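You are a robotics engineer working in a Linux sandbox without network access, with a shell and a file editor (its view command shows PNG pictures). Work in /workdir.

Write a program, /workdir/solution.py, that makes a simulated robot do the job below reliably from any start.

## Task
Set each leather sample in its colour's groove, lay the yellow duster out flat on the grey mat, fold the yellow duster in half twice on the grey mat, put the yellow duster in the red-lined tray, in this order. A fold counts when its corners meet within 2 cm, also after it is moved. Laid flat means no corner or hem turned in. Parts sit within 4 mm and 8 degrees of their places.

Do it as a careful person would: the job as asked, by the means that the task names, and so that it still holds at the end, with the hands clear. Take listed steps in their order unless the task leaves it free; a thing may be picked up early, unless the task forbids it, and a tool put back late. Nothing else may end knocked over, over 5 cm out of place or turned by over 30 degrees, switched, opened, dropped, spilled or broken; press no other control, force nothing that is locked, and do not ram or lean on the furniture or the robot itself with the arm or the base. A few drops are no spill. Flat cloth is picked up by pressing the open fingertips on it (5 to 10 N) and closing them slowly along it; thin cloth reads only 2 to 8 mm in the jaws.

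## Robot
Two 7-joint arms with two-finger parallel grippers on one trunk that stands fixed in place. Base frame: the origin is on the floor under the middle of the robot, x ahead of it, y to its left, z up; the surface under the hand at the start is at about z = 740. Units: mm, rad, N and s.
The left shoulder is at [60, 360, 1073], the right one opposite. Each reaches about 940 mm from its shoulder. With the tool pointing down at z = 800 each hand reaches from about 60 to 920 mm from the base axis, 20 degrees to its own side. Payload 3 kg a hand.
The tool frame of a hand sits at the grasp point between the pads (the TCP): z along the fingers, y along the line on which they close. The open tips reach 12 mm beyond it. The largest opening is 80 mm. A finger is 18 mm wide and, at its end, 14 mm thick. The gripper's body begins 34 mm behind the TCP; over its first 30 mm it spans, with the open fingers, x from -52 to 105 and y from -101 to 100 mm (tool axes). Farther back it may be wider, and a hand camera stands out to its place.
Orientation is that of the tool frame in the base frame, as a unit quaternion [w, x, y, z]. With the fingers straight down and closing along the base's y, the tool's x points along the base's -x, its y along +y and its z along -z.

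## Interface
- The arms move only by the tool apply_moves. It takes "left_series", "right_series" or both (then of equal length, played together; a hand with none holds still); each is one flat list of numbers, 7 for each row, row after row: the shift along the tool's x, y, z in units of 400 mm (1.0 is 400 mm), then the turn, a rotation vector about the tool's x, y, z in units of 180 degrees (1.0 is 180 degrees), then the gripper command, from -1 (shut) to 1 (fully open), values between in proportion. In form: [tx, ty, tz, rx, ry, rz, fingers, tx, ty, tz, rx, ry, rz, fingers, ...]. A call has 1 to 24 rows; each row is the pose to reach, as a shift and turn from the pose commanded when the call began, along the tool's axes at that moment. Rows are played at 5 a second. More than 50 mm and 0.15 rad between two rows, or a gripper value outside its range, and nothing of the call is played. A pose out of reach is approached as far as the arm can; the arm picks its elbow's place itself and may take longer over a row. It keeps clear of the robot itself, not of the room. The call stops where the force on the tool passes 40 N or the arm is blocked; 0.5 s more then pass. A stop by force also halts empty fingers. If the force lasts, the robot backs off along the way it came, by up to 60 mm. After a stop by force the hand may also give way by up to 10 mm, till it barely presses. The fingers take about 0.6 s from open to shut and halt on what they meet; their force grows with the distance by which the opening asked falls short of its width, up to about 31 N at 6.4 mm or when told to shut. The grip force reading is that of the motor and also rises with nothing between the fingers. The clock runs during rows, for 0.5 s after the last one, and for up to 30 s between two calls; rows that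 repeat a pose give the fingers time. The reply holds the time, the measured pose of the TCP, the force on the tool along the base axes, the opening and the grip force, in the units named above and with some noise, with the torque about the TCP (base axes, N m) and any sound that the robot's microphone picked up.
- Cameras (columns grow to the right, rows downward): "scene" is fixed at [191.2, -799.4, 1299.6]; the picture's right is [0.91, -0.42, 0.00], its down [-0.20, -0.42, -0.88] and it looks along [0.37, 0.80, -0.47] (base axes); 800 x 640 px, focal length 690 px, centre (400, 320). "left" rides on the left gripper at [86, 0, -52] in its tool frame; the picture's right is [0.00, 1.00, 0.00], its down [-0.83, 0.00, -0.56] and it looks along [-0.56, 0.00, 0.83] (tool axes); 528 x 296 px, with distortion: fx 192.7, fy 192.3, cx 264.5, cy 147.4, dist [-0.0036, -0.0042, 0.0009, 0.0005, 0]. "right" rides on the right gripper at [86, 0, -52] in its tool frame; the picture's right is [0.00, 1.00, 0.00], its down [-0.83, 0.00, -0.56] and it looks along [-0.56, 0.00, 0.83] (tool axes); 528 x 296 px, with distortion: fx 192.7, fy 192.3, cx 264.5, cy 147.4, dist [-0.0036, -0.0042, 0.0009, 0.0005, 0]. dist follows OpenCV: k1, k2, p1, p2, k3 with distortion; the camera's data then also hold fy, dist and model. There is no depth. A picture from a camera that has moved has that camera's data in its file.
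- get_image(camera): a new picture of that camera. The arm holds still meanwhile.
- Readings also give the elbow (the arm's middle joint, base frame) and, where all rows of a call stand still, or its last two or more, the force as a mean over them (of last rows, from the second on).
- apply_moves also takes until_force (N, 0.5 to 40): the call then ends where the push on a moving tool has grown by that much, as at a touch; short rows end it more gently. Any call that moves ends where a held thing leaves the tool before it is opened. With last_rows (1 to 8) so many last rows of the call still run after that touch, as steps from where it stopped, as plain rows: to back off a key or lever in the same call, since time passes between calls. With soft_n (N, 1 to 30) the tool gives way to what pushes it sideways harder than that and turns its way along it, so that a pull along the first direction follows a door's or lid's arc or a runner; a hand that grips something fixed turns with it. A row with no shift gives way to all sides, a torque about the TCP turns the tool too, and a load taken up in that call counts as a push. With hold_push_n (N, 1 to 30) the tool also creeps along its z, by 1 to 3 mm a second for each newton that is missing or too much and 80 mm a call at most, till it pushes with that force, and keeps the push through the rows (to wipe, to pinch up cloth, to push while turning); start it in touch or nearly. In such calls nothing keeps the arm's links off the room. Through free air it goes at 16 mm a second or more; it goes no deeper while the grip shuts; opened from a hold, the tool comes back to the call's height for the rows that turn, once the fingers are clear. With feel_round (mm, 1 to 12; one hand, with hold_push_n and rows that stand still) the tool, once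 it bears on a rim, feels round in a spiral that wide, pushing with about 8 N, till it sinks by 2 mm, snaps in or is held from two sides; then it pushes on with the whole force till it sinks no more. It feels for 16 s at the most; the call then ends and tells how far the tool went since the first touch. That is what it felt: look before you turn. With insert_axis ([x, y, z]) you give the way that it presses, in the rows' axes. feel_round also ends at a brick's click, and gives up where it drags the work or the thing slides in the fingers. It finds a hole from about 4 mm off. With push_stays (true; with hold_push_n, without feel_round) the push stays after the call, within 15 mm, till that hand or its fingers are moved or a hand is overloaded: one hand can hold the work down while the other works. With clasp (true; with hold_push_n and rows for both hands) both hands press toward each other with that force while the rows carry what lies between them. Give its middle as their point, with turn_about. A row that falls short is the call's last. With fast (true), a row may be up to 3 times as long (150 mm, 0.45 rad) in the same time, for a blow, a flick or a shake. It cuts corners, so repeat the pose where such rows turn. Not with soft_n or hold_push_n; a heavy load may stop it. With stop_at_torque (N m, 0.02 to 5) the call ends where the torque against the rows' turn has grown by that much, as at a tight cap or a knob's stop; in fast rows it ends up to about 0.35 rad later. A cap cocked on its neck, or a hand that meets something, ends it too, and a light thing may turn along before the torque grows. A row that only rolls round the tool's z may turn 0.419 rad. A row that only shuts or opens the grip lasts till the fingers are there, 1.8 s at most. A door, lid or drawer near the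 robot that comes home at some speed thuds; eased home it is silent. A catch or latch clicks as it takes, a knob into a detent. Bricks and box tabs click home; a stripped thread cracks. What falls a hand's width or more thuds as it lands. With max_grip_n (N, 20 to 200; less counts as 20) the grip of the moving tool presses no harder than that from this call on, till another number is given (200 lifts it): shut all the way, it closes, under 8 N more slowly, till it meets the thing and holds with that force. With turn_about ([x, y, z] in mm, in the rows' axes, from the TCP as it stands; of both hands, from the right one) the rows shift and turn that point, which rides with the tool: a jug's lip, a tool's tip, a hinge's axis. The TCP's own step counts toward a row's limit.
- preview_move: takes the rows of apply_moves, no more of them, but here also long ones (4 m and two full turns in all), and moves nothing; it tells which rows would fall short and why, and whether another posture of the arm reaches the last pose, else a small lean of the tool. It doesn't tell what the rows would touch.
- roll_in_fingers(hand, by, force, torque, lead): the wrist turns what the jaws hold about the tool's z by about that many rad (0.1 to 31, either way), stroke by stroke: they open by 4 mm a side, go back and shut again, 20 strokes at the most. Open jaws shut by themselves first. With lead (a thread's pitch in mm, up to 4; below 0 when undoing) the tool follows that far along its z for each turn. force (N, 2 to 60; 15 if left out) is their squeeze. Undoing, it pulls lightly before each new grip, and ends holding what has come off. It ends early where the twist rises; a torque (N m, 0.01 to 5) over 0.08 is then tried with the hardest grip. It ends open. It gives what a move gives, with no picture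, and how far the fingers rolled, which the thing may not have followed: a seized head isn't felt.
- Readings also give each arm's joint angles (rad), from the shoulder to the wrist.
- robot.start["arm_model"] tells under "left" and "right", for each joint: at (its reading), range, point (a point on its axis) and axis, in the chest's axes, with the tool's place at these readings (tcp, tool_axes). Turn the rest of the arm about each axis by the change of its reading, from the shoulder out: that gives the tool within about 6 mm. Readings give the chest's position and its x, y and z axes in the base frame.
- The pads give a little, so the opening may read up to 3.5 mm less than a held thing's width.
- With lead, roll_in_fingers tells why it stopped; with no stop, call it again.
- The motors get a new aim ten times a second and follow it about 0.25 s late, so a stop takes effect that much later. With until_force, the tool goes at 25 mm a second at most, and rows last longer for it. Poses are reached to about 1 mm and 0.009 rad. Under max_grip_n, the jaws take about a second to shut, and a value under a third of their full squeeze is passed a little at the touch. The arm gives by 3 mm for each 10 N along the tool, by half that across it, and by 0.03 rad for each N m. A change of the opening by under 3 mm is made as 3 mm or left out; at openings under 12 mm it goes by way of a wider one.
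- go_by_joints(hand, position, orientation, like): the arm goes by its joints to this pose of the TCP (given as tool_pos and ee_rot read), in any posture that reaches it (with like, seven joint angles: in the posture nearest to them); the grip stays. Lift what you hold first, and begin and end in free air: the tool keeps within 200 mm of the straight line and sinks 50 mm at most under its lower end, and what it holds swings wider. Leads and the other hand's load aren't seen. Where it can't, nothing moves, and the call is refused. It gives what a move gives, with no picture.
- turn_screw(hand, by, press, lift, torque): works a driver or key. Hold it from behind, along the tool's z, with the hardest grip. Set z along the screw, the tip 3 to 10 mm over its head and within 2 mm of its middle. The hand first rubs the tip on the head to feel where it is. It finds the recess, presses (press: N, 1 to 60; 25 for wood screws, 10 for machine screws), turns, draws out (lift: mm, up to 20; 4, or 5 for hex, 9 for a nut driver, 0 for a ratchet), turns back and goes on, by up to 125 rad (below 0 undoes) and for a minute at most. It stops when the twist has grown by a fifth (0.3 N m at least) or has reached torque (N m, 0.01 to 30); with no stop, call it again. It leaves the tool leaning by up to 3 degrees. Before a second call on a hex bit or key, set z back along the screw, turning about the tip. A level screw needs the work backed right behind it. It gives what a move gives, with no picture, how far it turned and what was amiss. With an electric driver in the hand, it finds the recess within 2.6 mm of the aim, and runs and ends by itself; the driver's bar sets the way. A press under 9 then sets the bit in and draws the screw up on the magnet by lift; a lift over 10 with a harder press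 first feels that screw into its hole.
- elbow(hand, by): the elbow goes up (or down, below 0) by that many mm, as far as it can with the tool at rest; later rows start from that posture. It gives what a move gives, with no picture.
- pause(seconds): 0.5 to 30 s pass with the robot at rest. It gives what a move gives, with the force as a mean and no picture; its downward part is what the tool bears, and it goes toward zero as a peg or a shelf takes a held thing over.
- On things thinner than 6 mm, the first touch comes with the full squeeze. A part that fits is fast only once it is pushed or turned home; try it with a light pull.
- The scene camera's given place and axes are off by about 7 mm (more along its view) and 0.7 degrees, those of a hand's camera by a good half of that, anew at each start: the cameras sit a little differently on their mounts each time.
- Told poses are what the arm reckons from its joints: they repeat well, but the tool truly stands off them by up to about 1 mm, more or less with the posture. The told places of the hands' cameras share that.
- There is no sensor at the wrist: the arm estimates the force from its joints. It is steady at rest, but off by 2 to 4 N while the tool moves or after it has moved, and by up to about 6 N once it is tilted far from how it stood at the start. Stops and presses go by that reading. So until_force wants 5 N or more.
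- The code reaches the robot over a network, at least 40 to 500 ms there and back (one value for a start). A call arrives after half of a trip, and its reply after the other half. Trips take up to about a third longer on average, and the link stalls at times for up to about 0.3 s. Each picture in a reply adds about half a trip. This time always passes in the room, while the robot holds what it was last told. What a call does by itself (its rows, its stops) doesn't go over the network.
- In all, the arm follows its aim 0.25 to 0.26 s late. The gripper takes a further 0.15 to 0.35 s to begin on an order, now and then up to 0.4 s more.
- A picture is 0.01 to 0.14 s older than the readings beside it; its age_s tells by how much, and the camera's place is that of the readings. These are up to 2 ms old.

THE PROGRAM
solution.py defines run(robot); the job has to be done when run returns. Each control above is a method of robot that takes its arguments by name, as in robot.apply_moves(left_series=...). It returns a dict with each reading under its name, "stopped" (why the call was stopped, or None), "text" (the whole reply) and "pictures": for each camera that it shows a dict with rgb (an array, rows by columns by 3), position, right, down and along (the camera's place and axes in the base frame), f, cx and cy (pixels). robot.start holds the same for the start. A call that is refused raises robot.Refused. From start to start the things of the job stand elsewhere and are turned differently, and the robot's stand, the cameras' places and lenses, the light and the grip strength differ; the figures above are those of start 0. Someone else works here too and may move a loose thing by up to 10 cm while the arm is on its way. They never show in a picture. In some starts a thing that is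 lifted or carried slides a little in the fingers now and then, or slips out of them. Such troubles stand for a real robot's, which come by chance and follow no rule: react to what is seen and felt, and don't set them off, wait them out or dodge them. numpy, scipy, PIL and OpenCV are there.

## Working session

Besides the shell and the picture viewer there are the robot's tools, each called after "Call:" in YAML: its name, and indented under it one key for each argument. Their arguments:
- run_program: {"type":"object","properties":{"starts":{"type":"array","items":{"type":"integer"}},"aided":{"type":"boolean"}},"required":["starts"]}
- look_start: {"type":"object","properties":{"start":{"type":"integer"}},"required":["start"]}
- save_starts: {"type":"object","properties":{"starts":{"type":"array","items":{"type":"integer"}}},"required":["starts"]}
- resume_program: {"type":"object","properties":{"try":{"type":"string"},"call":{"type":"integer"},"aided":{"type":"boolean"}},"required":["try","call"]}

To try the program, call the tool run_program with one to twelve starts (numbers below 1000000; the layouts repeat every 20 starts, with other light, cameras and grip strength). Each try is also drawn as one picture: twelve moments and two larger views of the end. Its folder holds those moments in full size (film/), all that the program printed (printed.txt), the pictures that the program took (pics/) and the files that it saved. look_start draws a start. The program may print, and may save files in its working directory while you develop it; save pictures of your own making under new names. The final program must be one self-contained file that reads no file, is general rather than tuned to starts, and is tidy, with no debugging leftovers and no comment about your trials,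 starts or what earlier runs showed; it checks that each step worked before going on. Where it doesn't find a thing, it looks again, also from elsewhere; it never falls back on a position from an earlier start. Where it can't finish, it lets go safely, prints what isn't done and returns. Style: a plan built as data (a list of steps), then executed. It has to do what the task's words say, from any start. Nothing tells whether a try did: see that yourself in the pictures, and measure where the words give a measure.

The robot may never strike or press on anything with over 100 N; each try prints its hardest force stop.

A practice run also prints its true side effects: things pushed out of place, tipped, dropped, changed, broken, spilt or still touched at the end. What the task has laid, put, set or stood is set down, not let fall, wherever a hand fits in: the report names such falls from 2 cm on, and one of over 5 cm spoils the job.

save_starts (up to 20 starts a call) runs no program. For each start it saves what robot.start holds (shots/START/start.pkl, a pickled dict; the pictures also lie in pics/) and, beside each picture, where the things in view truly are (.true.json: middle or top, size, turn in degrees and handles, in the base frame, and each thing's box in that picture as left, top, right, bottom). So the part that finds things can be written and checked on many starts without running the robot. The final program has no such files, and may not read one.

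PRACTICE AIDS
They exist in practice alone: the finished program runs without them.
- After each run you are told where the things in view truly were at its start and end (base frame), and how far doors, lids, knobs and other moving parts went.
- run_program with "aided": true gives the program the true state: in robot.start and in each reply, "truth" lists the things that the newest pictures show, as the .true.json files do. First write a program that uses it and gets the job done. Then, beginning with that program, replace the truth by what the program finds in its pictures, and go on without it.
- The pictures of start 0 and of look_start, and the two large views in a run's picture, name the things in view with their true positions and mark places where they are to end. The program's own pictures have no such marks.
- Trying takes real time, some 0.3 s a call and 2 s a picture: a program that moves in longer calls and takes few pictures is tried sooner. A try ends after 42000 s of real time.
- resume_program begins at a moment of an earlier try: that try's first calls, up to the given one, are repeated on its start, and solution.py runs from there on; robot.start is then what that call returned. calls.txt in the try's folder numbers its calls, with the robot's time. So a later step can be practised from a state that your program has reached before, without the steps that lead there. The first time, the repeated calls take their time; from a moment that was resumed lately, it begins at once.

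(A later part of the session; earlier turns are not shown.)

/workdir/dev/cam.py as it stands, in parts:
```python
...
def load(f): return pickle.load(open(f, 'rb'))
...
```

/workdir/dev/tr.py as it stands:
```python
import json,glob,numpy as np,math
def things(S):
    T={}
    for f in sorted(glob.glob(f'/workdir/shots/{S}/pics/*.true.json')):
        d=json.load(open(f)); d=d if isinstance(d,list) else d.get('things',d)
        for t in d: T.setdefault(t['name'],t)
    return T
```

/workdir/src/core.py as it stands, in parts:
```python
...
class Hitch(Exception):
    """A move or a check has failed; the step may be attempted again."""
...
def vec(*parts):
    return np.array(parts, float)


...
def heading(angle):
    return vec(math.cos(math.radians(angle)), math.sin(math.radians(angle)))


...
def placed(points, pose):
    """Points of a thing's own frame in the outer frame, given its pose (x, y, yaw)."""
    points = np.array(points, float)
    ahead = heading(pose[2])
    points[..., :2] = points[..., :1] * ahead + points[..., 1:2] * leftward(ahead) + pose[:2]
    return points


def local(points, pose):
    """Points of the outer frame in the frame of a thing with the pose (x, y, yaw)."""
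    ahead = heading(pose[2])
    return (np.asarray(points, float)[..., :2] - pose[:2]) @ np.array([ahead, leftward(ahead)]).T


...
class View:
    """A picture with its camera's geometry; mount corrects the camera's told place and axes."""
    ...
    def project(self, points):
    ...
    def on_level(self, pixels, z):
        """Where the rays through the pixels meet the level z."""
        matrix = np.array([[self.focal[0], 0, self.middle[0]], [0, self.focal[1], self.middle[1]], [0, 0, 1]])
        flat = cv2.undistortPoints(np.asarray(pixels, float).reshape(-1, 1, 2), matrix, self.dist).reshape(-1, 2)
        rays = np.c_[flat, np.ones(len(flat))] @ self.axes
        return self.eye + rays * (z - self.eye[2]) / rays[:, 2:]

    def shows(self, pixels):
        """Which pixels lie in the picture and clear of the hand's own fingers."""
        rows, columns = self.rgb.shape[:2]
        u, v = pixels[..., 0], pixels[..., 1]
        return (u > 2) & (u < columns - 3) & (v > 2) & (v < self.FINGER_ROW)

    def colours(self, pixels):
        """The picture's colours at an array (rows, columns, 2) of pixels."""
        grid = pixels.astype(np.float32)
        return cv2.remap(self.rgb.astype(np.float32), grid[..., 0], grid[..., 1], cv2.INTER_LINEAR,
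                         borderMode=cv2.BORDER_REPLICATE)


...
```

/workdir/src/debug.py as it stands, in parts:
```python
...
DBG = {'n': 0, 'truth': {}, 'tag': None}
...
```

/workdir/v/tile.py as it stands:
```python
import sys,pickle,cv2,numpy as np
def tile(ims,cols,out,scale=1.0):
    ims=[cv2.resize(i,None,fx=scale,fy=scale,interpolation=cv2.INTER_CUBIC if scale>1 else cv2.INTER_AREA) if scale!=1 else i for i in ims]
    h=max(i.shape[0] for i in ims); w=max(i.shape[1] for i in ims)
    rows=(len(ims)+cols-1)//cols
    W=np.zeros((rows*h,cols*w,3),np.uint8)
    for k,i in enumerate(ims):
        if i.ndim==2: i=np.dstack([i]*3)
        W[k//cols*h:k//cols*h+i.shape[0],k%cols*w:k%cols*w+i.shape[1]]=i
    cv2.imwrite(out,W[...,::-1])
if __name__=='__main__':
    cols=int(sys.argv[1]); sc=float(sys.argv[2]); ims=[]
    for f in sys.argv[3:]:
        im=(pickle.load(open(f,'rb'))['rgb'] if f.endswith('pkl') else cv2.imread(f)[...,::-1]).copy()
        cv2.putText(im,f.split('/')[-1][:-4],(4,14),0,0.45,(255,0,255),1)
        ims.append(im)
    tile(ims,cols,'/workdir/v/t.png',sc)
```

View /workdir/v/t.png

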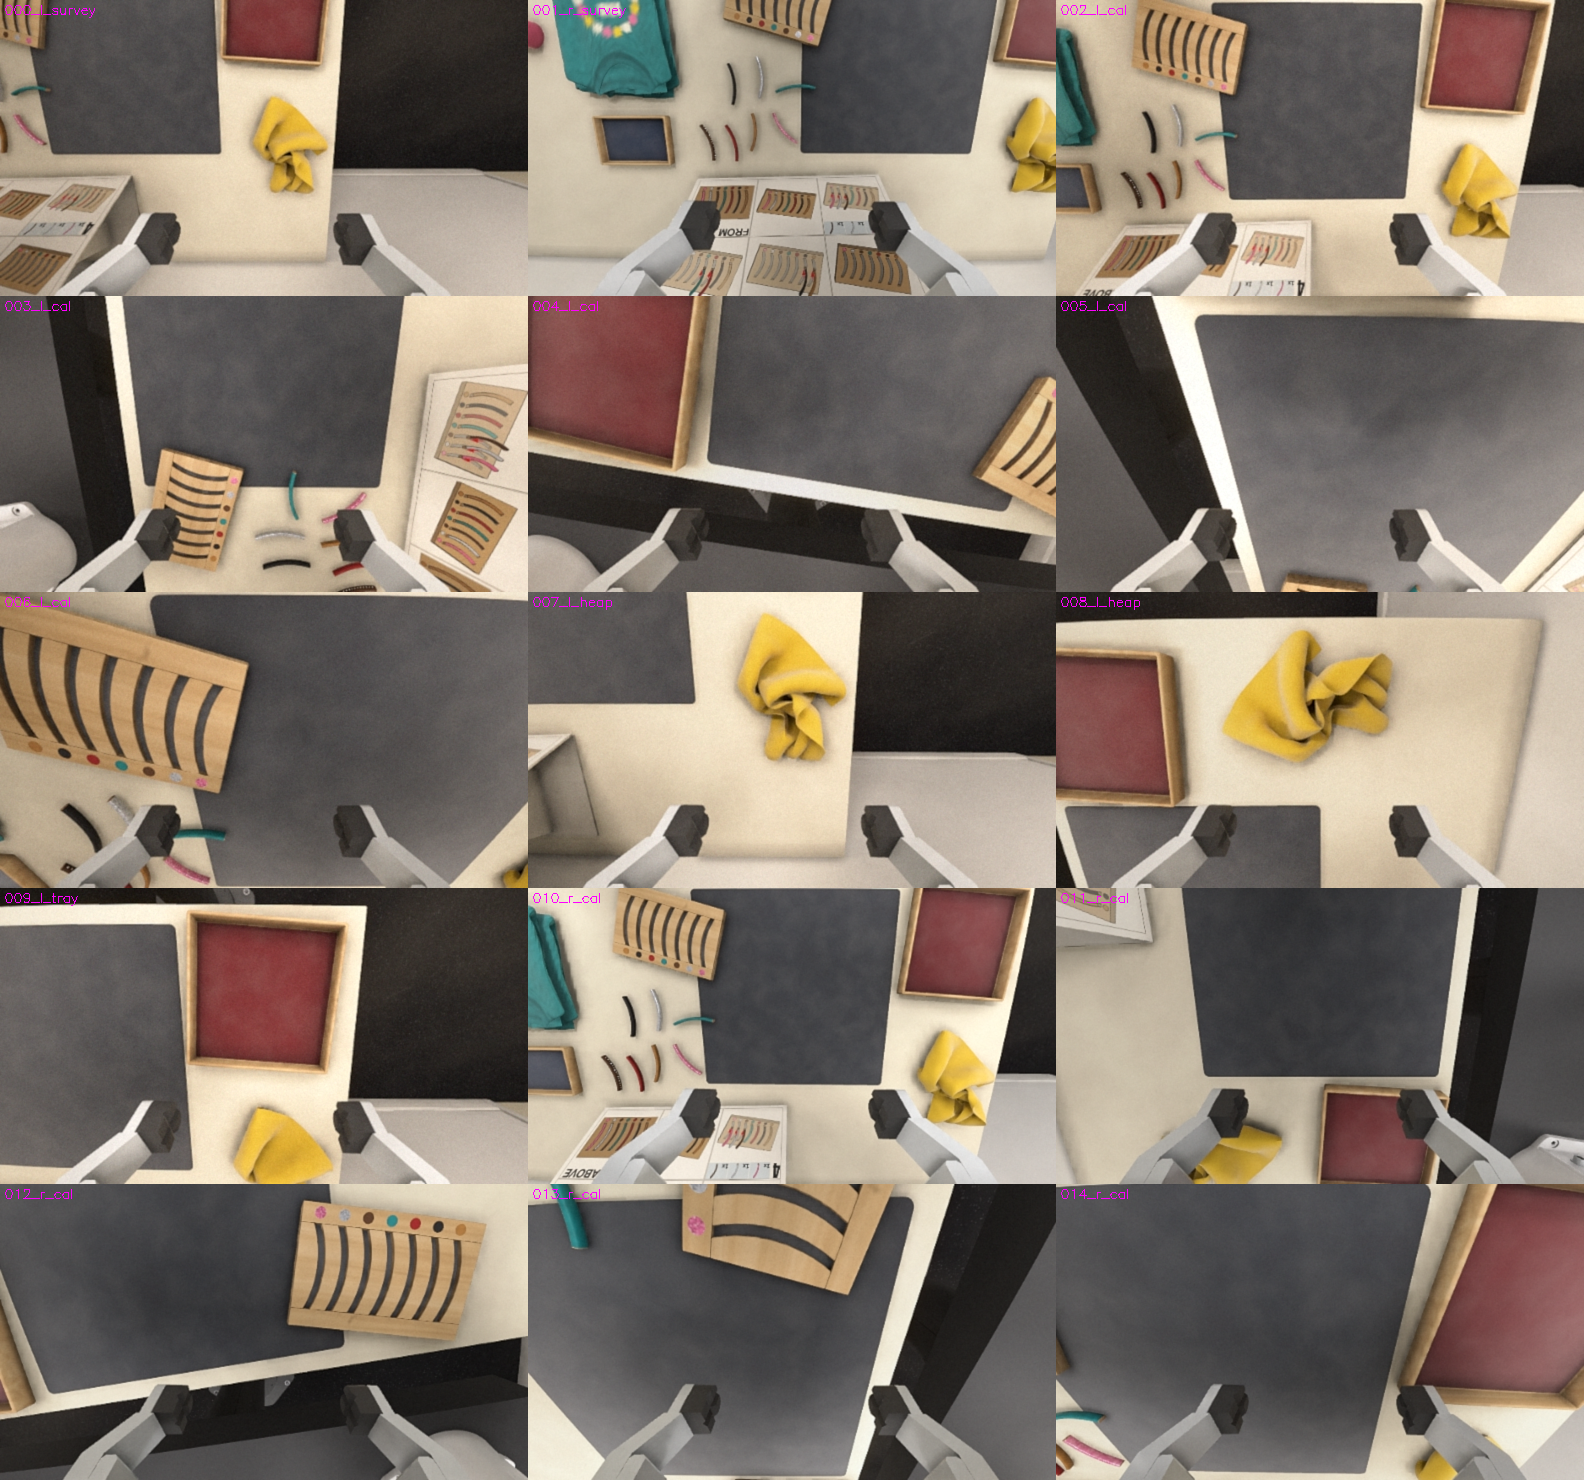

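```bash
cd /workdir/v; python3 tile.py 3 1 ../runs/031_start17/01[5-9]*.pkl ../runs/031_start17/02[2-5]*.pkl
```

```text
(no output)
```

View /workdir/v/t.png

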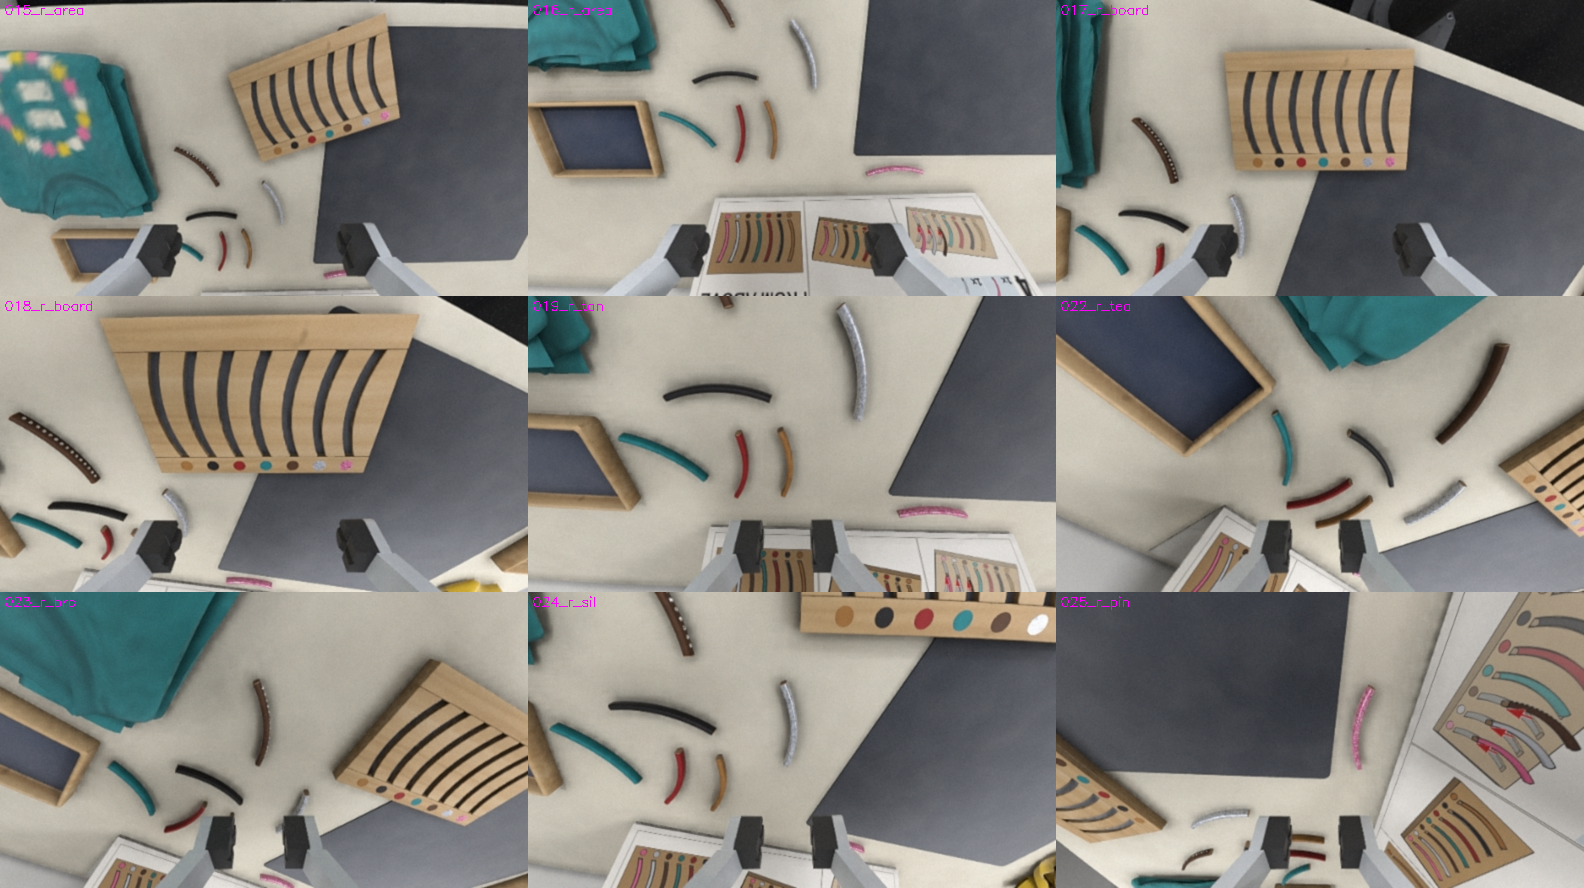

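```bash
cd /workdir/src && cat > sight.py <<'E'


# ---------------------------------------------------------------- seeing: common tools

class Plan:
    """A square top view of the level z, resampled from a picture; rows run along x and columns along y."""

    def __init__(self, view, middle, size, z, scale):
        self.scale = scale
        steps = np.arange(-size / 2, size / 2, scale)
        self.origin = np.asarray(middle[:2], float) + steps[0]
        self.xy = np.stack(np.meshgrid(middle[0] + steps, middle[1] + steps, indexing="ij"), -1)
        pixels = view.project(np.dstack([self.xy, np.full(self.xy.shape[:2], z)]))
        self.seen = view.shows(pixels)
        self.rgb = view.colours(pixels)

    def point(self, cell):
        return self.origin + np.asarray(cell, float) * self.scale

    def sample(self, image, points):
        cells = (np.asarray(points, float)[..., :2] - self.origin) / self.scale
        return ndimage.map_coordinates(np.asarray(image, np.float32), np.moveaxis(cells, -1, 0), order=1)

    def stencil(self, shape, yaw, reach):
        """The function shape, of points in a thing's own frame, as a filter kernel for that yaw."""
        steps = np.arange(-round(reach / self.scale), round(reach / self.scale) + 1) * self.scale
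        grid = np.stack(np.meshgrid(steps, steps, indexing="ij"), -1)
        return shape(local(grid, vec(0, 0, yaw))).astype(np.float32)

    def match(self, image, shape, reach, yaws):
        """For each cell, the best response of the image to the shape and the yaw that gives it."""
        image = np.asarray(image, np.float32)
        best, best_yaw = np.full(image.shape, -np.inf, np.float32), np.zeros(image.shape)
        for yaw in yaws:
            response = cv2.filter2D(image, -1, self.stencil(shape, yaw, reach), borderType=cv2.BORDER_CONSTANT)
            best_yaw[response > best] = yaw
            best = np.maximum(best, response)
        return best, best_yaw

    def peak(self, response, yaws):
        cell = np.unravel_index(np.argmax(response), response.shape)
        return np.r_[self.point(cell), yaws[cell]], float(response[cell])


def tones(rgb):
    """Logarithmic colours: lightness, red over green, and yellow over blue."""
    r, g, b = np.moveaxis(np.log(np.asarray(rgb, np.float32) + 8), -1, 0)
    return np.stack([(r + g + b) / 3, r - g, (r + g) / 2 - b], -1)


def share(mask):
    return mask / max(mask.sum(), 1)


def square_distance(points, half):
    """Signed distance from a rectangle's outline, positive outside."""
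    return np.max(np.abs(points) - half, axis=-1)


def square_outline(side, count, margin):
    """Points along a square's sides and the outward normal at each."""
    along = np.linspace(margin - side / 2, side / 2 - margin, count)
    normals = np.repeat([heading(angle) for angle in (0, 90, 180, 270)], count, axis=0)
    return normals * side / 2 + np.tile(along, 4)[:, None] * normals[:, ::-1] * (-1, 1), normals


def dark_edges(view, points, normals, reach, ratio):
    """Finds the pixel near each point where the picture turns lighter along the normal by at least that ratio.

    Returns the indices of the points that have such an edge within reach (mm), and the edges' pixels.
    """
    start = view.project(points)
    per_mm = view.project(points + np.c_[normals, np.zeros(len(normals))]) - start
    density = np.linalg.norm(per_mm, axis=1, keepdims=True) + 1e-6
    steps = np.linspace(-1, 1, 41) * (reach * density + 2.0)
    pixels = start[:, None] + steps[..., None] * (per_mm / density)[:, None]
    profiles = view.colours(pixels).mean(-1)
    dark, light = profiles[:, :5].mean(1), profiles[:, -5:].mean(1)
    filled = np.clip((profiles - dark[:, None]) / np.maximum(light - dark, 1)[:, None], 0, 1)
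    offsets = steps[:, -1] * (1 - 2 * filled.mean(1))
    crisp = (filled * (1 - filled)).mean(1) * 2 * steps[:, -1] < 1.2
    good = np.flatnonzero(view.shows(pixels).all(1) & (light > ratio * dark) & crisp)
    return good, (start + offsets[:, None] * per_mm / density)[good]


# ---------------------------------------------------------------- the mat, and the cameras' mounts

MAT_SIDE = 390.0
MAT_THICKNESS = 2.0


def spot_mat(view, z):
    """The rough pose of the mat, a grey square darker than what lies round it, or None."""
    plan = Plan(view, view.eye, 1400, z, 5.0)
    light, red, yellow = np.moveaxis(tones(plan.rgb), -1, 0)
    level = np.percentile(light[plan.seen], 90)
    grey = (light < level - 0.4) & (light > level - 1.45) & (np.abs(red) < 0.12) & (np.abs(yellow) < 0.25)
    evidence = plan.seen * (grey * 1.0 - (light > level - 0.3))

    def shape(points):
        distance = square_distance(points, MAT_SIDE / 2)
        return share((distance < 0) & (distance > -40)) - share((distance > 0) & (distance < 18))

    pose, score = plan.peak(*plan.match(evidence, shape, 0.75 * MAT_SIDE, range(-45, 45, 3)))
    return pose if score > 0.9 else None


def calibrate(views, mat, z):
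    """Fits the mat's pose and the camera's mount to the mat's edges in one hand's pictures."""
    outline, normals = square_outline(MAT_SIDE, 40, 14)
    known = np.r_[mat, 0.0, 0.0, np.zeros(6)]       # pose, growth of the mat, bloom in pixels, mount
    spread = vec(50, 50, 10, 1, 0.5, 4, 4, 4, 0.5, 0.5, 0.5)
    guess = known.copy()

    def misfit(guess, edges):
        parts = [(guess - known) / spread]
        for picture, index, pixels, levels in edges:
            view = View(picture, guess[5:])
            points = view.on_level(pixels, levels[:, None])
            beyond = (local(points, guess[:3]) * normals[index]).sum(1) - MAT_SIDE / 2 - guess[3]
            parts.append((beyond * view.focal[0] / np.linalg.norm(points - view.eye, axis=1) - guess[4]) / 0.5)
        return np.concatenate(parts)

    for reach in (14, 6, 2, 1.5):
        edges = []
        for picture in (view.picture for view in views):
            view = View(picture, guess[5:])
            flank_seen = normals @ local(view.eye, guess[:3]) > MAT_SIDE / 2
            levels = z - MAT_THICKNESS * flank_seen
            index, pixels = dark_edges(view, np.c_[placed(outline, guess[:3]), levels],
                                       placed(normals, vec(0, 0, guess[2])), reach, 1.45)
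            if len(index):
                edges.append((picture, index, pixels, levels[index]))
        if sum(len(edge[1]) for edge in edges) < 30 * len(views):
            raise Hitch("the mat's edges are not seen well enough")
        fit = optimize.least_squares(misfit, guess, loss="soft_l1", x_scale=spread, args=(edges,))
        guess = fit.x
    if np.median(np.abs(fit.fun)) > 1.0:
        raise Hitch("the pictures of the mat disagree")
    calibrate.info = (guess[3:5], np.median(np.abs(fit.fun)) * 0.5, [len(e[1]) for e in edges])  #DBG
    return guess[:3], guess[5:]
E
cat > ../dev/L.py <<'E'
import sys, glob, pickle, numpy as np, cv2, time
np.set_printoptions(precision=2, suppress=True, linewidth=170)
sys.path.insert(0,'/workdir/v'); sys.path.insert(0,'/workdir/dev')
from tile import tile
from tr import things
import os
for m in ('core','sight','board','samples','cloth'):
    f=f'/workdir/src/{m}.py'
    if os.path.exists(f): exec(compile(open(f).read(),f,'exec'),globals())
def pk(run,pat): return [pickle.load(open(f,'rb'))|{'file':f} for f in sorted(glob.glob(f'/workdir/runs/{run}/{pat}.pkl'))]
def tget(d,name):
    for t in d.get('truth') or []:
        if t['name'].startswith(name): return t
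def show(ims,cols,scale=1): tile([np.clip(i,0,255).astype(np.uint8) for i in ims],cols,'/workdir/v/t.png',scale)
E
cd /workdir && cat > dev/t1.py <<'E'
from L import *
M={}
for S in (0,6,13,17):
    run=f'031_start{S}'; tm=things(S)['grey mat']['top']
    for s in 'lr':
        t=time.time(); r=spot_mat(View(pk(run,f'*_{s}_survey')[0]),742); views=[View(d) for d in pk(run,f'*_{s}_cal')]
        r2=spot_mat(views[0],742)
        mat,mount=calibrate(views,r2,742); M[S,s]=mount
        print(S,s,r if r is None else r-[*tm[:2],0],r2-[*tm[:2],0],mat-[*tm[:2],0],mount,calibrate.info,'%.1f'%(time.time()-t))
pickle.dump(M,open('/workdir/dev/M031.pkl','wb'))
E
cd dev && python3 t1.py
```

```text
0 l [2.  5.3 0. ] [ 3.3 -0.4  0. ] [0.03 1.38 0.1 ] [-1.09 -0.52 -0.21 -0.23  0.06  0.08] (array([-0.43, -0.12]), np.float64(0.08781925619114918), [101, 99, 53, 45, 44]) 0.3
0 r [ 1.8 -4.7  0. ] [9.6 0.7 0. ] [ 0.05  0.26 -0.05] [ 1.07 -0.77 -5.84 -0.04  0.1   0.09] (array([ 0.18, -0.32]), np.float64(0.07017560167506187), [120, 100, 59, 47, 47]) 0.3
6 l [ 2.7 -0.9  0. ] [4.3 4.7 0. ] [0.97 0.22 0.21] [-5.44  5.48  3.56 -0.95 -0.27 -0.09] (array([ 0.8 , -0.95]), np.float64(0.11401957271933294), [68, 81, 47, 46, 5]) 0.3Traceback (most recent call last):
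  File "/workdir/dev/t1.py", line 8, in <module>
    mat,mount=calibrate(views,r2,742); M[S,s]=mount
              ~~~~~~~~~^^^^^^^^^^^^^^
  File "/workdir/src/sight.py", line 135, in calibrate
    raise Hitch("the mat's edges are not seen well enough")
L.Hitch: the mat's edges are not seen well enough
```

```bash
cd /workdir && sed -i 's/(reach \* density + 2.0)/(reach * density + 3.0)/; s/\* 2 \* steps\[:, -1\] < 1.2/* 2 * steps[:, -1] < 1.0 + 0.12 * steps[:, -1]/' src/sight.py && cd dev && python3 t1.py; python3 - <<'E'
from L import *
ds=pk('031_start6','*_r_cal')[:2]+pk('031_start6','*_r_board')[1:]+pk('031_start6','*_r_sil')
show([d['rgb'] for d in ds],2)
E
```

```text
0 l [2.  5.3 0. ] [ 3.3 -0.4  0. ] [0.07 1.39 0.1 ] [-1.07 -0.37 -0.05 -0.28  0.06  0.08] (array([-0.44, -0.15]), np.float64(0.0812152445944715), [84, 99, 52, 45, 35]) 0.4
0 r [ 1.8 -4.7  0. ] [9.6 0.7 0. ] [ 0.09  0.19 -0.07] [ 1.05 -0.52 -5.72 -0.1   0.11  0.08] (array([ 0.23, -0.37]), np.float64(0.06772287812461406), [80, 100, 59, 47, 47]) 0.4
6 l [ 2.7 -0.9  0. ] [4.3 4.7 0. ] [1.13 0.38 0.15] [-5.17  5.21  1.8  -0.81 -0.23 -0.1 ] (array([ 1.43, -0.75]), np.float64(0.11391485790951467), [68, 82, 44, 46, 5]) 0.4
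6 r [-3.4 -1.2  0. ] [-5.   5.3  0. ] [-1.45  3.17  0.98] [-8.67  2.66  2.79  0.09 -1.34  0.75] (array([-0.04, -0.26]), np.float64(0.2870660111567129), [69, 99, 34, 29, 9]) 0.4
13 l [ 2.1 -5.7  0. ] [-5.3 -5.8  0. ] [-0.17  0.3   0.16] [ 4.12  0.25  1.72  0.12 -0.16  0.24] (array([ 0.47, -0.17]), np.float64(0.07606900883032365), [66, 84, 45, 46, 5]) 0.4
13 r [-2.  -0.2  0. ] [-5.9  1.6  0. ] [-0.07 -0.1   0.06] [-0.8   3.57  0.39  0.23  0.03  0.35] (array([ 0.31, -0.32]), np.float64(0.06028910995594694), [94, 98, 45, 33, 19]) 0.4
17 l [-3.2 -0.9  0. ] [-5.7  0.5  0. ] [ 0.22  0.71 -0.09] [ 0.77  0.99 -2.36  0.3   0.14 -0.34] (array([ 0.74, -0.32]), np.float64(0.07695180179526576), [71, 82, 49, 47, 5]) 0.3
17 r [ 1.2 -0.3  0. ] [ 4.7 -4.4  0. ] [-0.32 -1.24  0.07] [ 2.79 -5.43  3.57 -0.18 -0.1  -0.11] (array([ 0.26, -0.27]), np.float64(0.08842974271118045), [71, 95, 31, 25, 43]) 0.4
```

View /workdir/v/t.png

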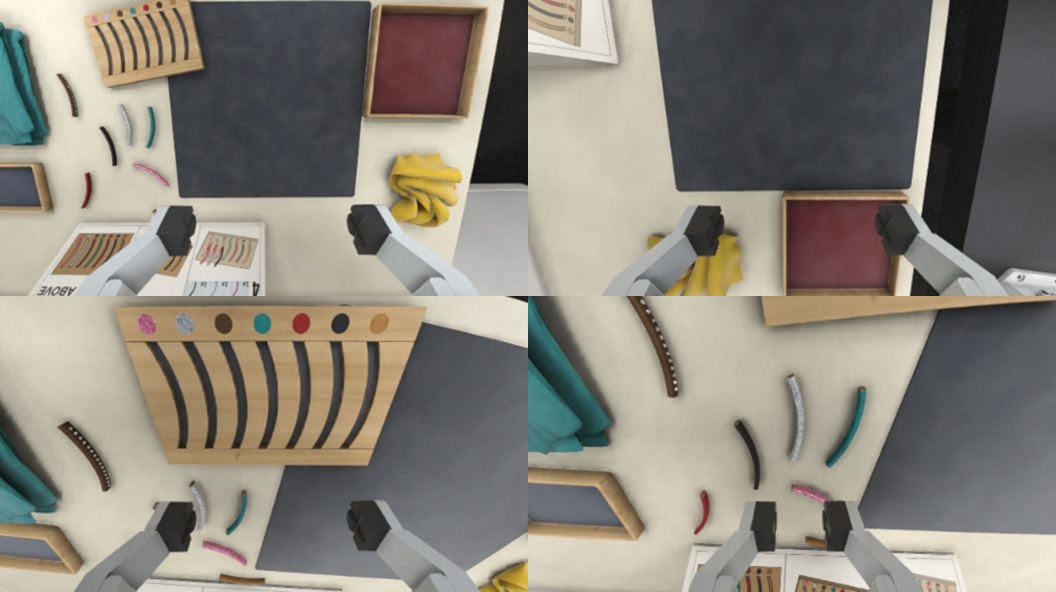

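```bash
cd /workdir/dev && cat > t2.py <<'E'
from L import *
S=6; run=f'031_start{S}'
ds=pk(run,'*_r_cal'); views=[View(d) for d in ds]
mat,mount=calibrate(views,spot_mat(views[0],742),742)
outline,normals=square_outline(390,40,14); ims=[]
for d in ds:
    v=View(d,mount); print(d['position'],d['reading']['right_tool_pos'],d['age_s'])
    idx,px=dark_edges(v,np.c_[placed(outline,mat),np.full(160,742.)],placed(normals,vec(0,0,mat[2])),6,1.45)
    b=(local(v.on_level(px,742),mat)*normals[idx]).sum(1)-195
    for k in range(4): print('  ',k,b[idx//40==k][::3])
    im=d['rgb'].copy()
    for p in px: cv2.circle(im,(int(p[0]),int(p[1])),1,(255,0,0),-1)
    ims.append(im)
show(ims[2:],3)
E
python3 t2.py
```

```text
[ 467.   -89.7 1142.2] [526.7, -89.5, 1060.4] 0.115
   0 []
   1 [ 0.11 -0.52 -0.13  0.01 -0.77 -1.09  5.86  5.81  5.21  4.45  3.37  4.06  1.76 -0.7 ]
   2 []
   3 [-3.42  0.51  0.53 -0.05 -0.09 -0.09 -0.28 -0.33 -0.8  -0.76]
[ 466.6  -30.7 1042.6] [466.7, 29.2, 960.2] 0.11
   0 [-0.3  -0.49 -0.7  -0.53 -0.54 -0.76 -0.96 -0.84 -1.09 -1.35]
   1 [-3.61 -3.36 -3.43 -3.16 -3.   -3.25  3.35  3.07  3.85  3.41  2.81  2.85  2.18 -0.5 ]
   2 [ 0.09 -0.02 -0.47 -0.33 -0.55 -0.63 -0.65 -0.58 -1.05 -0.93]
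   3 []
[ 365.5 -192.9  975.8] [308.0, -177.9, 893.7] 0.124
   0 []
   1 [2.8  0.96 2.35 0.92]
   2 [0.09 0.07 0.28 0.66]
   3 [-2.27  0.68  0.41]
[ 356.1 -272.4  904.5] [357.0, -190.3, 844.7] 0.12
   0 []
   1 []
   2 [-0.48 -0.6  -0.84 -1.03 -0.72]
   3 [-1.06  0.51  0.21 -0.21 -0.32 -0.71]
[293.4  29.9 904.3] [375.0, 30.4, 844.6] 0.108
   0 []
   1 [3.22 2.12 3.02 2.83]
   2 []
   3 []
```

View /workdir/v/t.png

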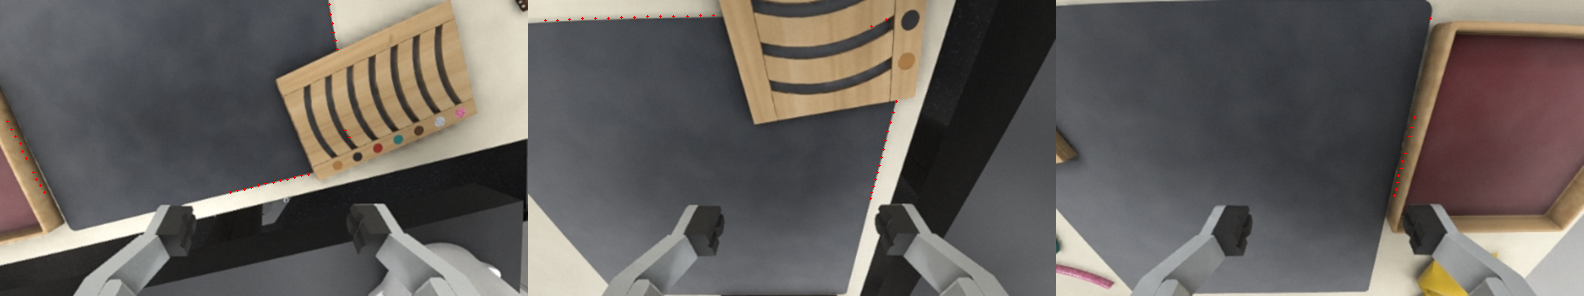

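```bash
cd /workdir && python3 - <<'E'
s=open('src/sight.py').read()
s=s.replace('''def dark_edges(view, points, normals, reach, ratio):
    """Finds the pixel near each point where the picture turns lighter along the normal by at least that ratio.

    Returns the indices of the points that have such an edge within reach (mm), and the edges' pixels.
    """''','''def dark_edges(view, points, normals, reach, accept):
    """Finds the pixel near each point where the picture turns from dark to light along the normal.

    accept judges the tones of the dark and the light side. Returns the indices of the points that have such an
    edge within reach (mm), and the edges' pixels.
    """''')
s=s.replace('''    profiles = view.colours(pixels).mean(-1)
    dark, light''','''    colours = view.colours(pixels)
    accepted = accept(tones(colours[:, :5].mean(1)), tones(colours[:, -5:].mean(1)))
    profiles = colours.mean(-1)
    dark, light''')
s=s.replace("& (light > ratio * dark) & crisp","& accepted & crisp")
s=s.replace("placed(normals, vec(0, 0, guess[2])), reach, 1.45)","placed(normals, vec(0, 0, guess[2])), reach, mat_to_table)")
s=s.replace('''def calibrate(''','''def mat_to_table(dark, light):
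    return (light[:, 0] - dark[:, 0] > 0.45) & (np.abs(light[:, 1] - dark[:, 1]) < 0.1) & (light[:, 2] - dark[:, 2] < 0.4)


def calibrate(''')
open('src/sight.py','w').write(s)
E
cd dev; python3 t1.py; cat > t3.py <<'E'
from L import *
M=pickle.load(open('M031.pkl','rb'))
def ortho(v,pose,w,h,z,res):
    X,Y=np.meshgrid(np.arange(-w/2,w/2,res),-np.arange(-h/2,h/2,res)); P=placed(np.dstack([X,Y,np.full_like(X,z)]),pose)
    return v.colours(v.project(P))
if __name__=='__main__':
    ims=[]
    for S,pat in ((0,'017*'),(13,'013*')):
        d=pk(f'031_start{S}',pat)[0]; B=things(S)['grooved sample board']
        im=ortho(View(d,M[S,'r']),vec(*B['centre'][:2],B['yaw']),210,140,B['foot_top_z'][1],0.28); print(B)
        ims.append(im)
    show(ims,2)
E
python3 t3.py
```

```text
{'name': 'grooved sample board', 'centre': [410.0, -253.0, 746.0], 'size': [196.0, 128.0, 13.0], 'yaw': -92.0, 'tilt': 0, 'foot_top_z': [740.0, 753.0], 'box': [-4, -4, 48, 67]}
{'name': 'grooved sample board', 'centre': [350.0, -280.0, 748.0], 'size': [196.0, 128.0, 13.0], 'yaw': 75.0, 'tilt': 1, 'foot_top_z': [740.0, 756.0]}Traceback (most recent call last):
  File "/workdir/dev/t1.py", line 8, in <module>
    mat,mount=calibrate(views,r2,742); M[S,s]=mount
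              ~~~~~~~~~^^^^^^^^^^^^^^
  File "/workdir/src/sight.py", line 142, in calibrate
    raise Hitch("the mat's edges are not seen well enough")
L.Hitch: the mat's edges are not seen well enough
```

View /workdir/v/t.png

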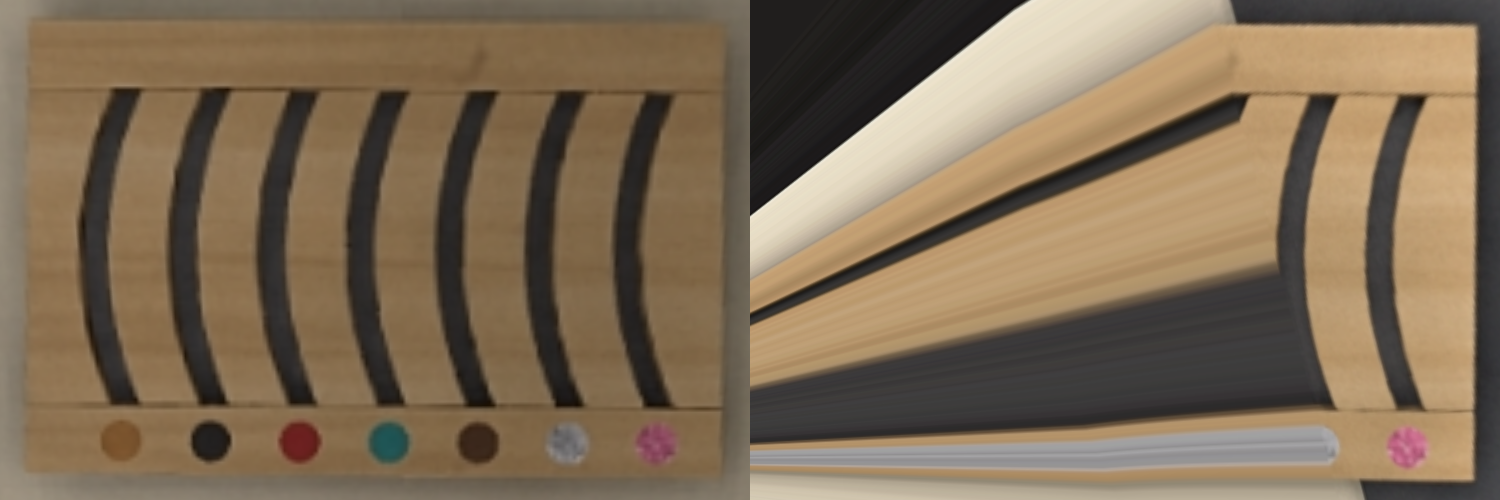

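```bash
cd /workdir/dev; cat > t4.py <<'E'
from L import *
for S in range(20):
    d=pickle.load(open(f'/workdir/shots/{S}/start.pkl','rb')); Tn=things(S); C=vec(*Tn['grey mat']['top'])
    out=[]
    for s in ('left','right'):
        v=View(d['pictures'][s]); px=v.project(np.array([[C+vec(x,y,0) for y in (0,60,120)] for x in (180,215)]))
        ok=v.shows(px).all(); t=tones(v.colours(px).mean(1))
        out.append((t[0],t[1]-t[0]) if ok else None)
    print(S,out)
for S in (0,6,13,17):
    d=pk(f'031_start{S}','010*')[0]; v=View(d); Tn=things(S); C=vec(*Tn['grey mat']['top']); B=Tn['grooved sample board']; Tr=Tn['cloth tray']
    P=[C,C+vec(150,-210,0),placed(vec(0,55,753),vec(*B['centre'][:2],B['yaw'])),vec(*Tr['top']),vec(*Tn['yellow duster']['centre'])]
    print(S,*tones(v.colours(v.project(np.array([P]))))[0])
E
python3 t4.py
```

```text
0 [(array([ 4.59, -0.01, -0.01], dtype=float32), array([0.91, 0.04, 0.15], dtype=float32)), (array([ 4.15,  0.02, -0.01], dtype=float32), array([0.9 , 0.05, 0.17], dtype=float32))]
1 [(array([ 4.59,  0.  , -0.03], dtype=float32), array([0.87, 0.05, 0.16], dtype=float32)), (array([ 4.47,  0.01, -0.02], dtype=float32), array([0.83, 0.06, 0.18], dtype=float32))]
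2 [(array([ 4.39, -0.02, -0.07], dtype=float32), array([0.96, 0.05, 0.16], dtype=float32)), (array([ 4.45, -0.07, -0.11], dtype=float32), array([0.78, 0.06, 0.16], dtype=float32))]
3 [(array([ 4.48, -0.02, -0.04], dtype=float32), array([0.86, 0.05, 0.16], dtype=float32)), (array([4.55, 0.01, 0.  ], dtype=float32), array([0.83, 0.06, 0.16], dtype=float32))]
4 [(array([ 4.37,  0.01, -0.06], dtype=float32), array([0.99, 0.06, 0.2 ], dtype=float32)), (array([ 4.64,  0.  , -0.02], dtype=float32), array([0.77, 0.04, 0.16], dtype=float32))]
5 [(array([4.67, 0.01, 0.02], dtype=float32), array([0.87, 0.  , 0.07], dtype=float32)), (array([ 4.6, -0. ,  0. ], dtype=float32), array([0.76, 0.05, 0.16], dtype=float32))]
6 [(array([ 4.31, -0.02, -0.06], dtype=float32), array([0.98, 0.07, 0.18], dtype=float32)), (array([ 4.32, -0.02, -0.05], dtype=float32), array([0.86, 0.06, 0.16], dtype=float32))]
7 [(array([ 4.06, -0.  ,  0.  ], dtype=float32), array([1.  , 0.05, 0.18], dtype=float32)), (array([ 4.35, -0.02, -0.01], dtype=float32), array([0.9 , 0.07, 0.17], dtype=float32))]
8 [(array([ 4.58, -0.04, -0.06], dtype=float32), array([0.87, 0.06, 0.17], dtype=float32)), None]
9 [(array([ 4.42, -0.04, -0.08], dtype=float32), array([0.97, 0.06, 0.19], dtype=float32)), (array([ 4.57, -0.08, -0.08], dtype=float32), array([0.82, 0.05, 0.16], dtype=float32))]
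10 [(array([ 4.54, -0.01, -0.03], dtype=float32), array([0.91, 0.06, 0.16], dtype=float32)), (array([ 4.49, -0.02, -0.05], dtype=float32), array([0.9 , 0.06, 0.17], dtype=float32))]
11 [(array([ 4.29, -0.02, -0.08], dtype=float32), array([1.  , 0.06, 0.19], dtype=float32)), (array([ 4.52, -0.01, -0.05], dtype=float32), array([0.81, 0.04, 0.16], dtype=float32))]
12 [(array([ 4.43, -0.03, -0.07], dtype=float32), array([0.92, 0.05, 0.18], dtype=float32)), (array([ 4.6 , -0.  , -0.01], dtype=float32), array([0.84, 0.05, 0.16], dtype=float32))]
13 [(array([4.22, 0.02, 0.01], dtype=float32), array([0.99, 0.08, 0.19], dtype=float32)), (array([ 4.41,  0.01, -0.02], dtype=float32), array([0.85, 0.04, 0.17], dtype=float32))]
14 [(array([ 4.55, -0.01, -0.04], dtype=float32), array([0.87, 0.06, 0.17], dtype=float32)), (array([ 4.43, -0.04, -0.06], dtype=float32), array([0.87, 0.06, 0.17], dtype=float32))]
15 [(array([ 4.35, -0.03, -0.04], dtype=float32), array([0.94, 0.06, 0.19], dtype=float32)), (array([ 4.71, -0.  ,  0.01], dtype=float32), array([0.73, 0.04, 0.12], dtype=float32))]
16 [None, (array([ 4.47, -0.09, -0.12], dtype=float32), array([0.83, 0.05, 0.18], dtype=float32))]
17 [(array([ 4.56, -0.02, -0.1 ], dtype=float32), array([0.86, 0.06, 0.17], dtype=float32)), (array([ 4.46, -0.04, -0.08], dtype=float32), array([0.79, 0.07, 0.16], dtype=float32))]
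18 [(array([ 4.32, -0.  , -0.02], dtype=float32), array([0.98, 0.06, 0.17], dtype=float32)), (array([ 4.63, -0.23, -0.28], dtype=float32), array([0.74, 0.06, 0.16], dtype=float32))]
19 [(array([ 4.5 , -0.01, -0.04], dtype=float32), array([0.88, 0.04, 0.17], dtype=float32)), (array([ 4.39, -0.07, -0.07], dtype=float32), array([0.86, 0.06, 0.16], dtype=float32))]
0 [ 3.99  0.01 -0.03] [4.93 0.07 0.17] [4.72 0.21 0.44] [4.15 0.57 0.28] [4.57 0.22 1.21]
6 [ 4.28 -0.04 -0.1 ] [5.22 0.03 0.1 ] [5.09 0.16 0.37] [4.35 0.56 0.25] [4.58 0.17 0.69]
13 [ 4.35 -0.01 -0.06] [5.07 0.11 0.15] [5.05 0.21 0.43] [4.51 0.6  0.27] [4.99 0.19 1.16]
17 [ 4.27 -0.05 -0.12] [5.25 0.03 0.09] [5.05 0.16 0.33] [4.47 0.51 0.2 ] [4.98 0.16 0.9 ]
```

```bash
cd /workdir && python3 - <<'E'
s=open('src/sight.py').read()
i=s.index('def dark_edges'); j=s.index('# ---------------------------------------------------------------- the mat')
s=s[:i]+'''def dark_edges(view, points, normals, reach, accept):
    """Finds the pixel near each point where the picture turns most from dark to light along the normal.

    accept judges the tones of the dark and the light side. Returns the indices of the points that have such an
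    edge within reach (mm), and the edges' pixels.
    """
    start = view.project(points)
    across = view.project(points + np.c_[normals, np.zeros(len(normals))]) - start
    along = view.project(points + np.c_[-normals[:, 1], normals[:, 0], np.zeros(len(normals))]) - start
    along /= np.linalg.norm(along, axis=1, keepdims=True) + 1e-9
    across -= along * (across * along).sum(1, keepdims=True)
    density = np.linalg.norm(across, axis=1, keepdims=True) + 1e-9
    across = across / density

    def strip(offsets):
        pixels = start[:, None] + offsets[..., None] * across[:, None]
        return pixels, sum(view.colours(pixels + k * along[:, None]) for k in (-1, 0, 1)) / 3

    offsets = np.linspace(-1, 1, 41) * (reach * np.minimum(density, 4) + 0.5)
    rise = (strip(offsets + 1.0)[1] - strip(offsets - 1.0)[1]).mean(-1)
    offset = np.take_along_axis(offsets, rise.argmax(1)[:, None], 1)
    for _ in range(2):
        pixels, colours = strip(offset + np.linspace(-2.5, 2.5, 11))
        dark, light = colours[:, :2].mean(1), colours[:, -2:].mean(1)
        filled = (colours.mean(-1) - dark.mean(-1)[:, None]) / np.maximum((light - dark).mean(-1), 1)[:, None]
        offset = offset + 2.75 * (1 - 2 * np.clip(filled, 0, 1).mean(1, keepdims=True))
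    good = np.flatnonzero(view.shows(pixels).all(1) & accept(tones(dark), tones(light)))
    return good, (start + offset * across)[good]


'''+s[j:]
s=s.replace('''    level = np.percentile(light[plan.seen], 90)
    grey = (light < level - 0.4) & (light > level - 1.45) & (np.abs(red) < 0.12) & (np.abs(yellow) < 0.25)
    evidence = plan.seen * (grey * 1.0 - (light > level - 0.3))
''','''    grey = (light < -0.4) & (light > -1.45) & (np.abs(red + 0.06) < 0.12) & (np.abs(yellow + 0.17) < 0.2)
    evidence = plan.seen * (grey * 1.0 - (light > -0.3))
''').replace('''    light, red, yellow = np.moveaxis(tones(plan.rgb), -1, 0)
''','''    tone = tones(plan.rgb)
    table = np.median(tone[plan.seen & (tone[..., 0] >= np.percentile(tone[plan.seen, 0], 80))], axis=0)
    light, red, yellow = np.moveaxis(tone - table, -1, 0)
''')
s=s.replace("(np.abs(light[:, 1] - dark[:, 1]) < 0.1) & (light[:, 2] - dark[:, 2] < 0.4)","(light[:, 1] - dark[:, 1] < 0.14) & (light[:, 2] - dark[:, 2] < 0.32)")
s=s.replace("< 30 * len(views)","< 20 * len(views)")
open('src/sight.py','w').write(s)
E
cd dev; python3 t1.py
```

```text
0 l [2.  5.3 0. ] [ 3.3 -0.4  0. ] [-0.05  1.31  0.07] [-0.83 -0.69 -0.37 -0.19  0.11  0.04] (array([-0.63,  0.  ]), np.float64(0.06205431458006687), [120, 99, 55, 45, 44]) 0.3
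0 r [ 1.8 -4.7  0. ] [9.6 0.7 0. ] [ 0.07  0.27 -0.03] [ 1.07 -1.12 -5.76  0.    0.1   0.09] (array([ 0.04, -0.3 ]), np.float64(0.060722989488955215), [124, 100, 61, 46, 47]) 0.3
6 l [ 2.7 -0.9  0. ] [4.3 4.7 0. ] [ 9.2   7.89 -0.07] [ 3.02 -3.05  1.84 -0.81 -0.14 -0.33] (array([-0.35, -0.48]), np.float64(0.0846815195425743), [56, 82, 30, 42, 6]) 0.4
6 r [-3.4 -1.2  0. ] [-5.   0.3  0. ] [-0.52  0.22  0.3 ] [-5.43  2.2   4.48 -0.05 -0.52  0.04] (array([-1.85, -0.02]), np.float64(0.11563049630777536), [93, 81, 28, 28, 6]) 0.4
13 l [ 2.1 -5.7  0. ] [-5.3 -5.8  0. ] [-0.26  0.25  0.09] [ 4.38 -0.22  2.69  0.15 -0.1   0.22] (array([-0.03, -0.21]), np.float64(0.0716114063256367), [67, 85, 50, 45, 10]) 0.3
13 r [-2.  -0.2  0. ] [-5.9  1.6  0. ] [-0.02 -0.07  0.04] [-0.95  3.22  0.49  0.26  0.02  0.33] (array([-0.12, -0.19]), np.float64(0.05173563506497514), [107, 98, 47, 33, 19]) 0.3
17 l [-3.2 -0.9  0. ] [-5.7  0.5  0. ] [ 0.46  1.16 -0.02] [ 0.83  0.35 -0.03  0.25  0.1  -0.24] (array([-0.27, -0.51]), np.float64(0.11320278719255467), [113, 85, 56, 45, 17]) 0.3
17 r [ 1.2 -0.3  0. ] [ 4.7 -4.4  0. ] [-0.33 -1.15  0.06] [ 2.69 -5.66  3.63 -0.14 -0.11 -0.12] (array([-0.11, -0.14]), np.float64(0.09588826015262758), [72, 100, 34, 26, 43]) 0.4
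```

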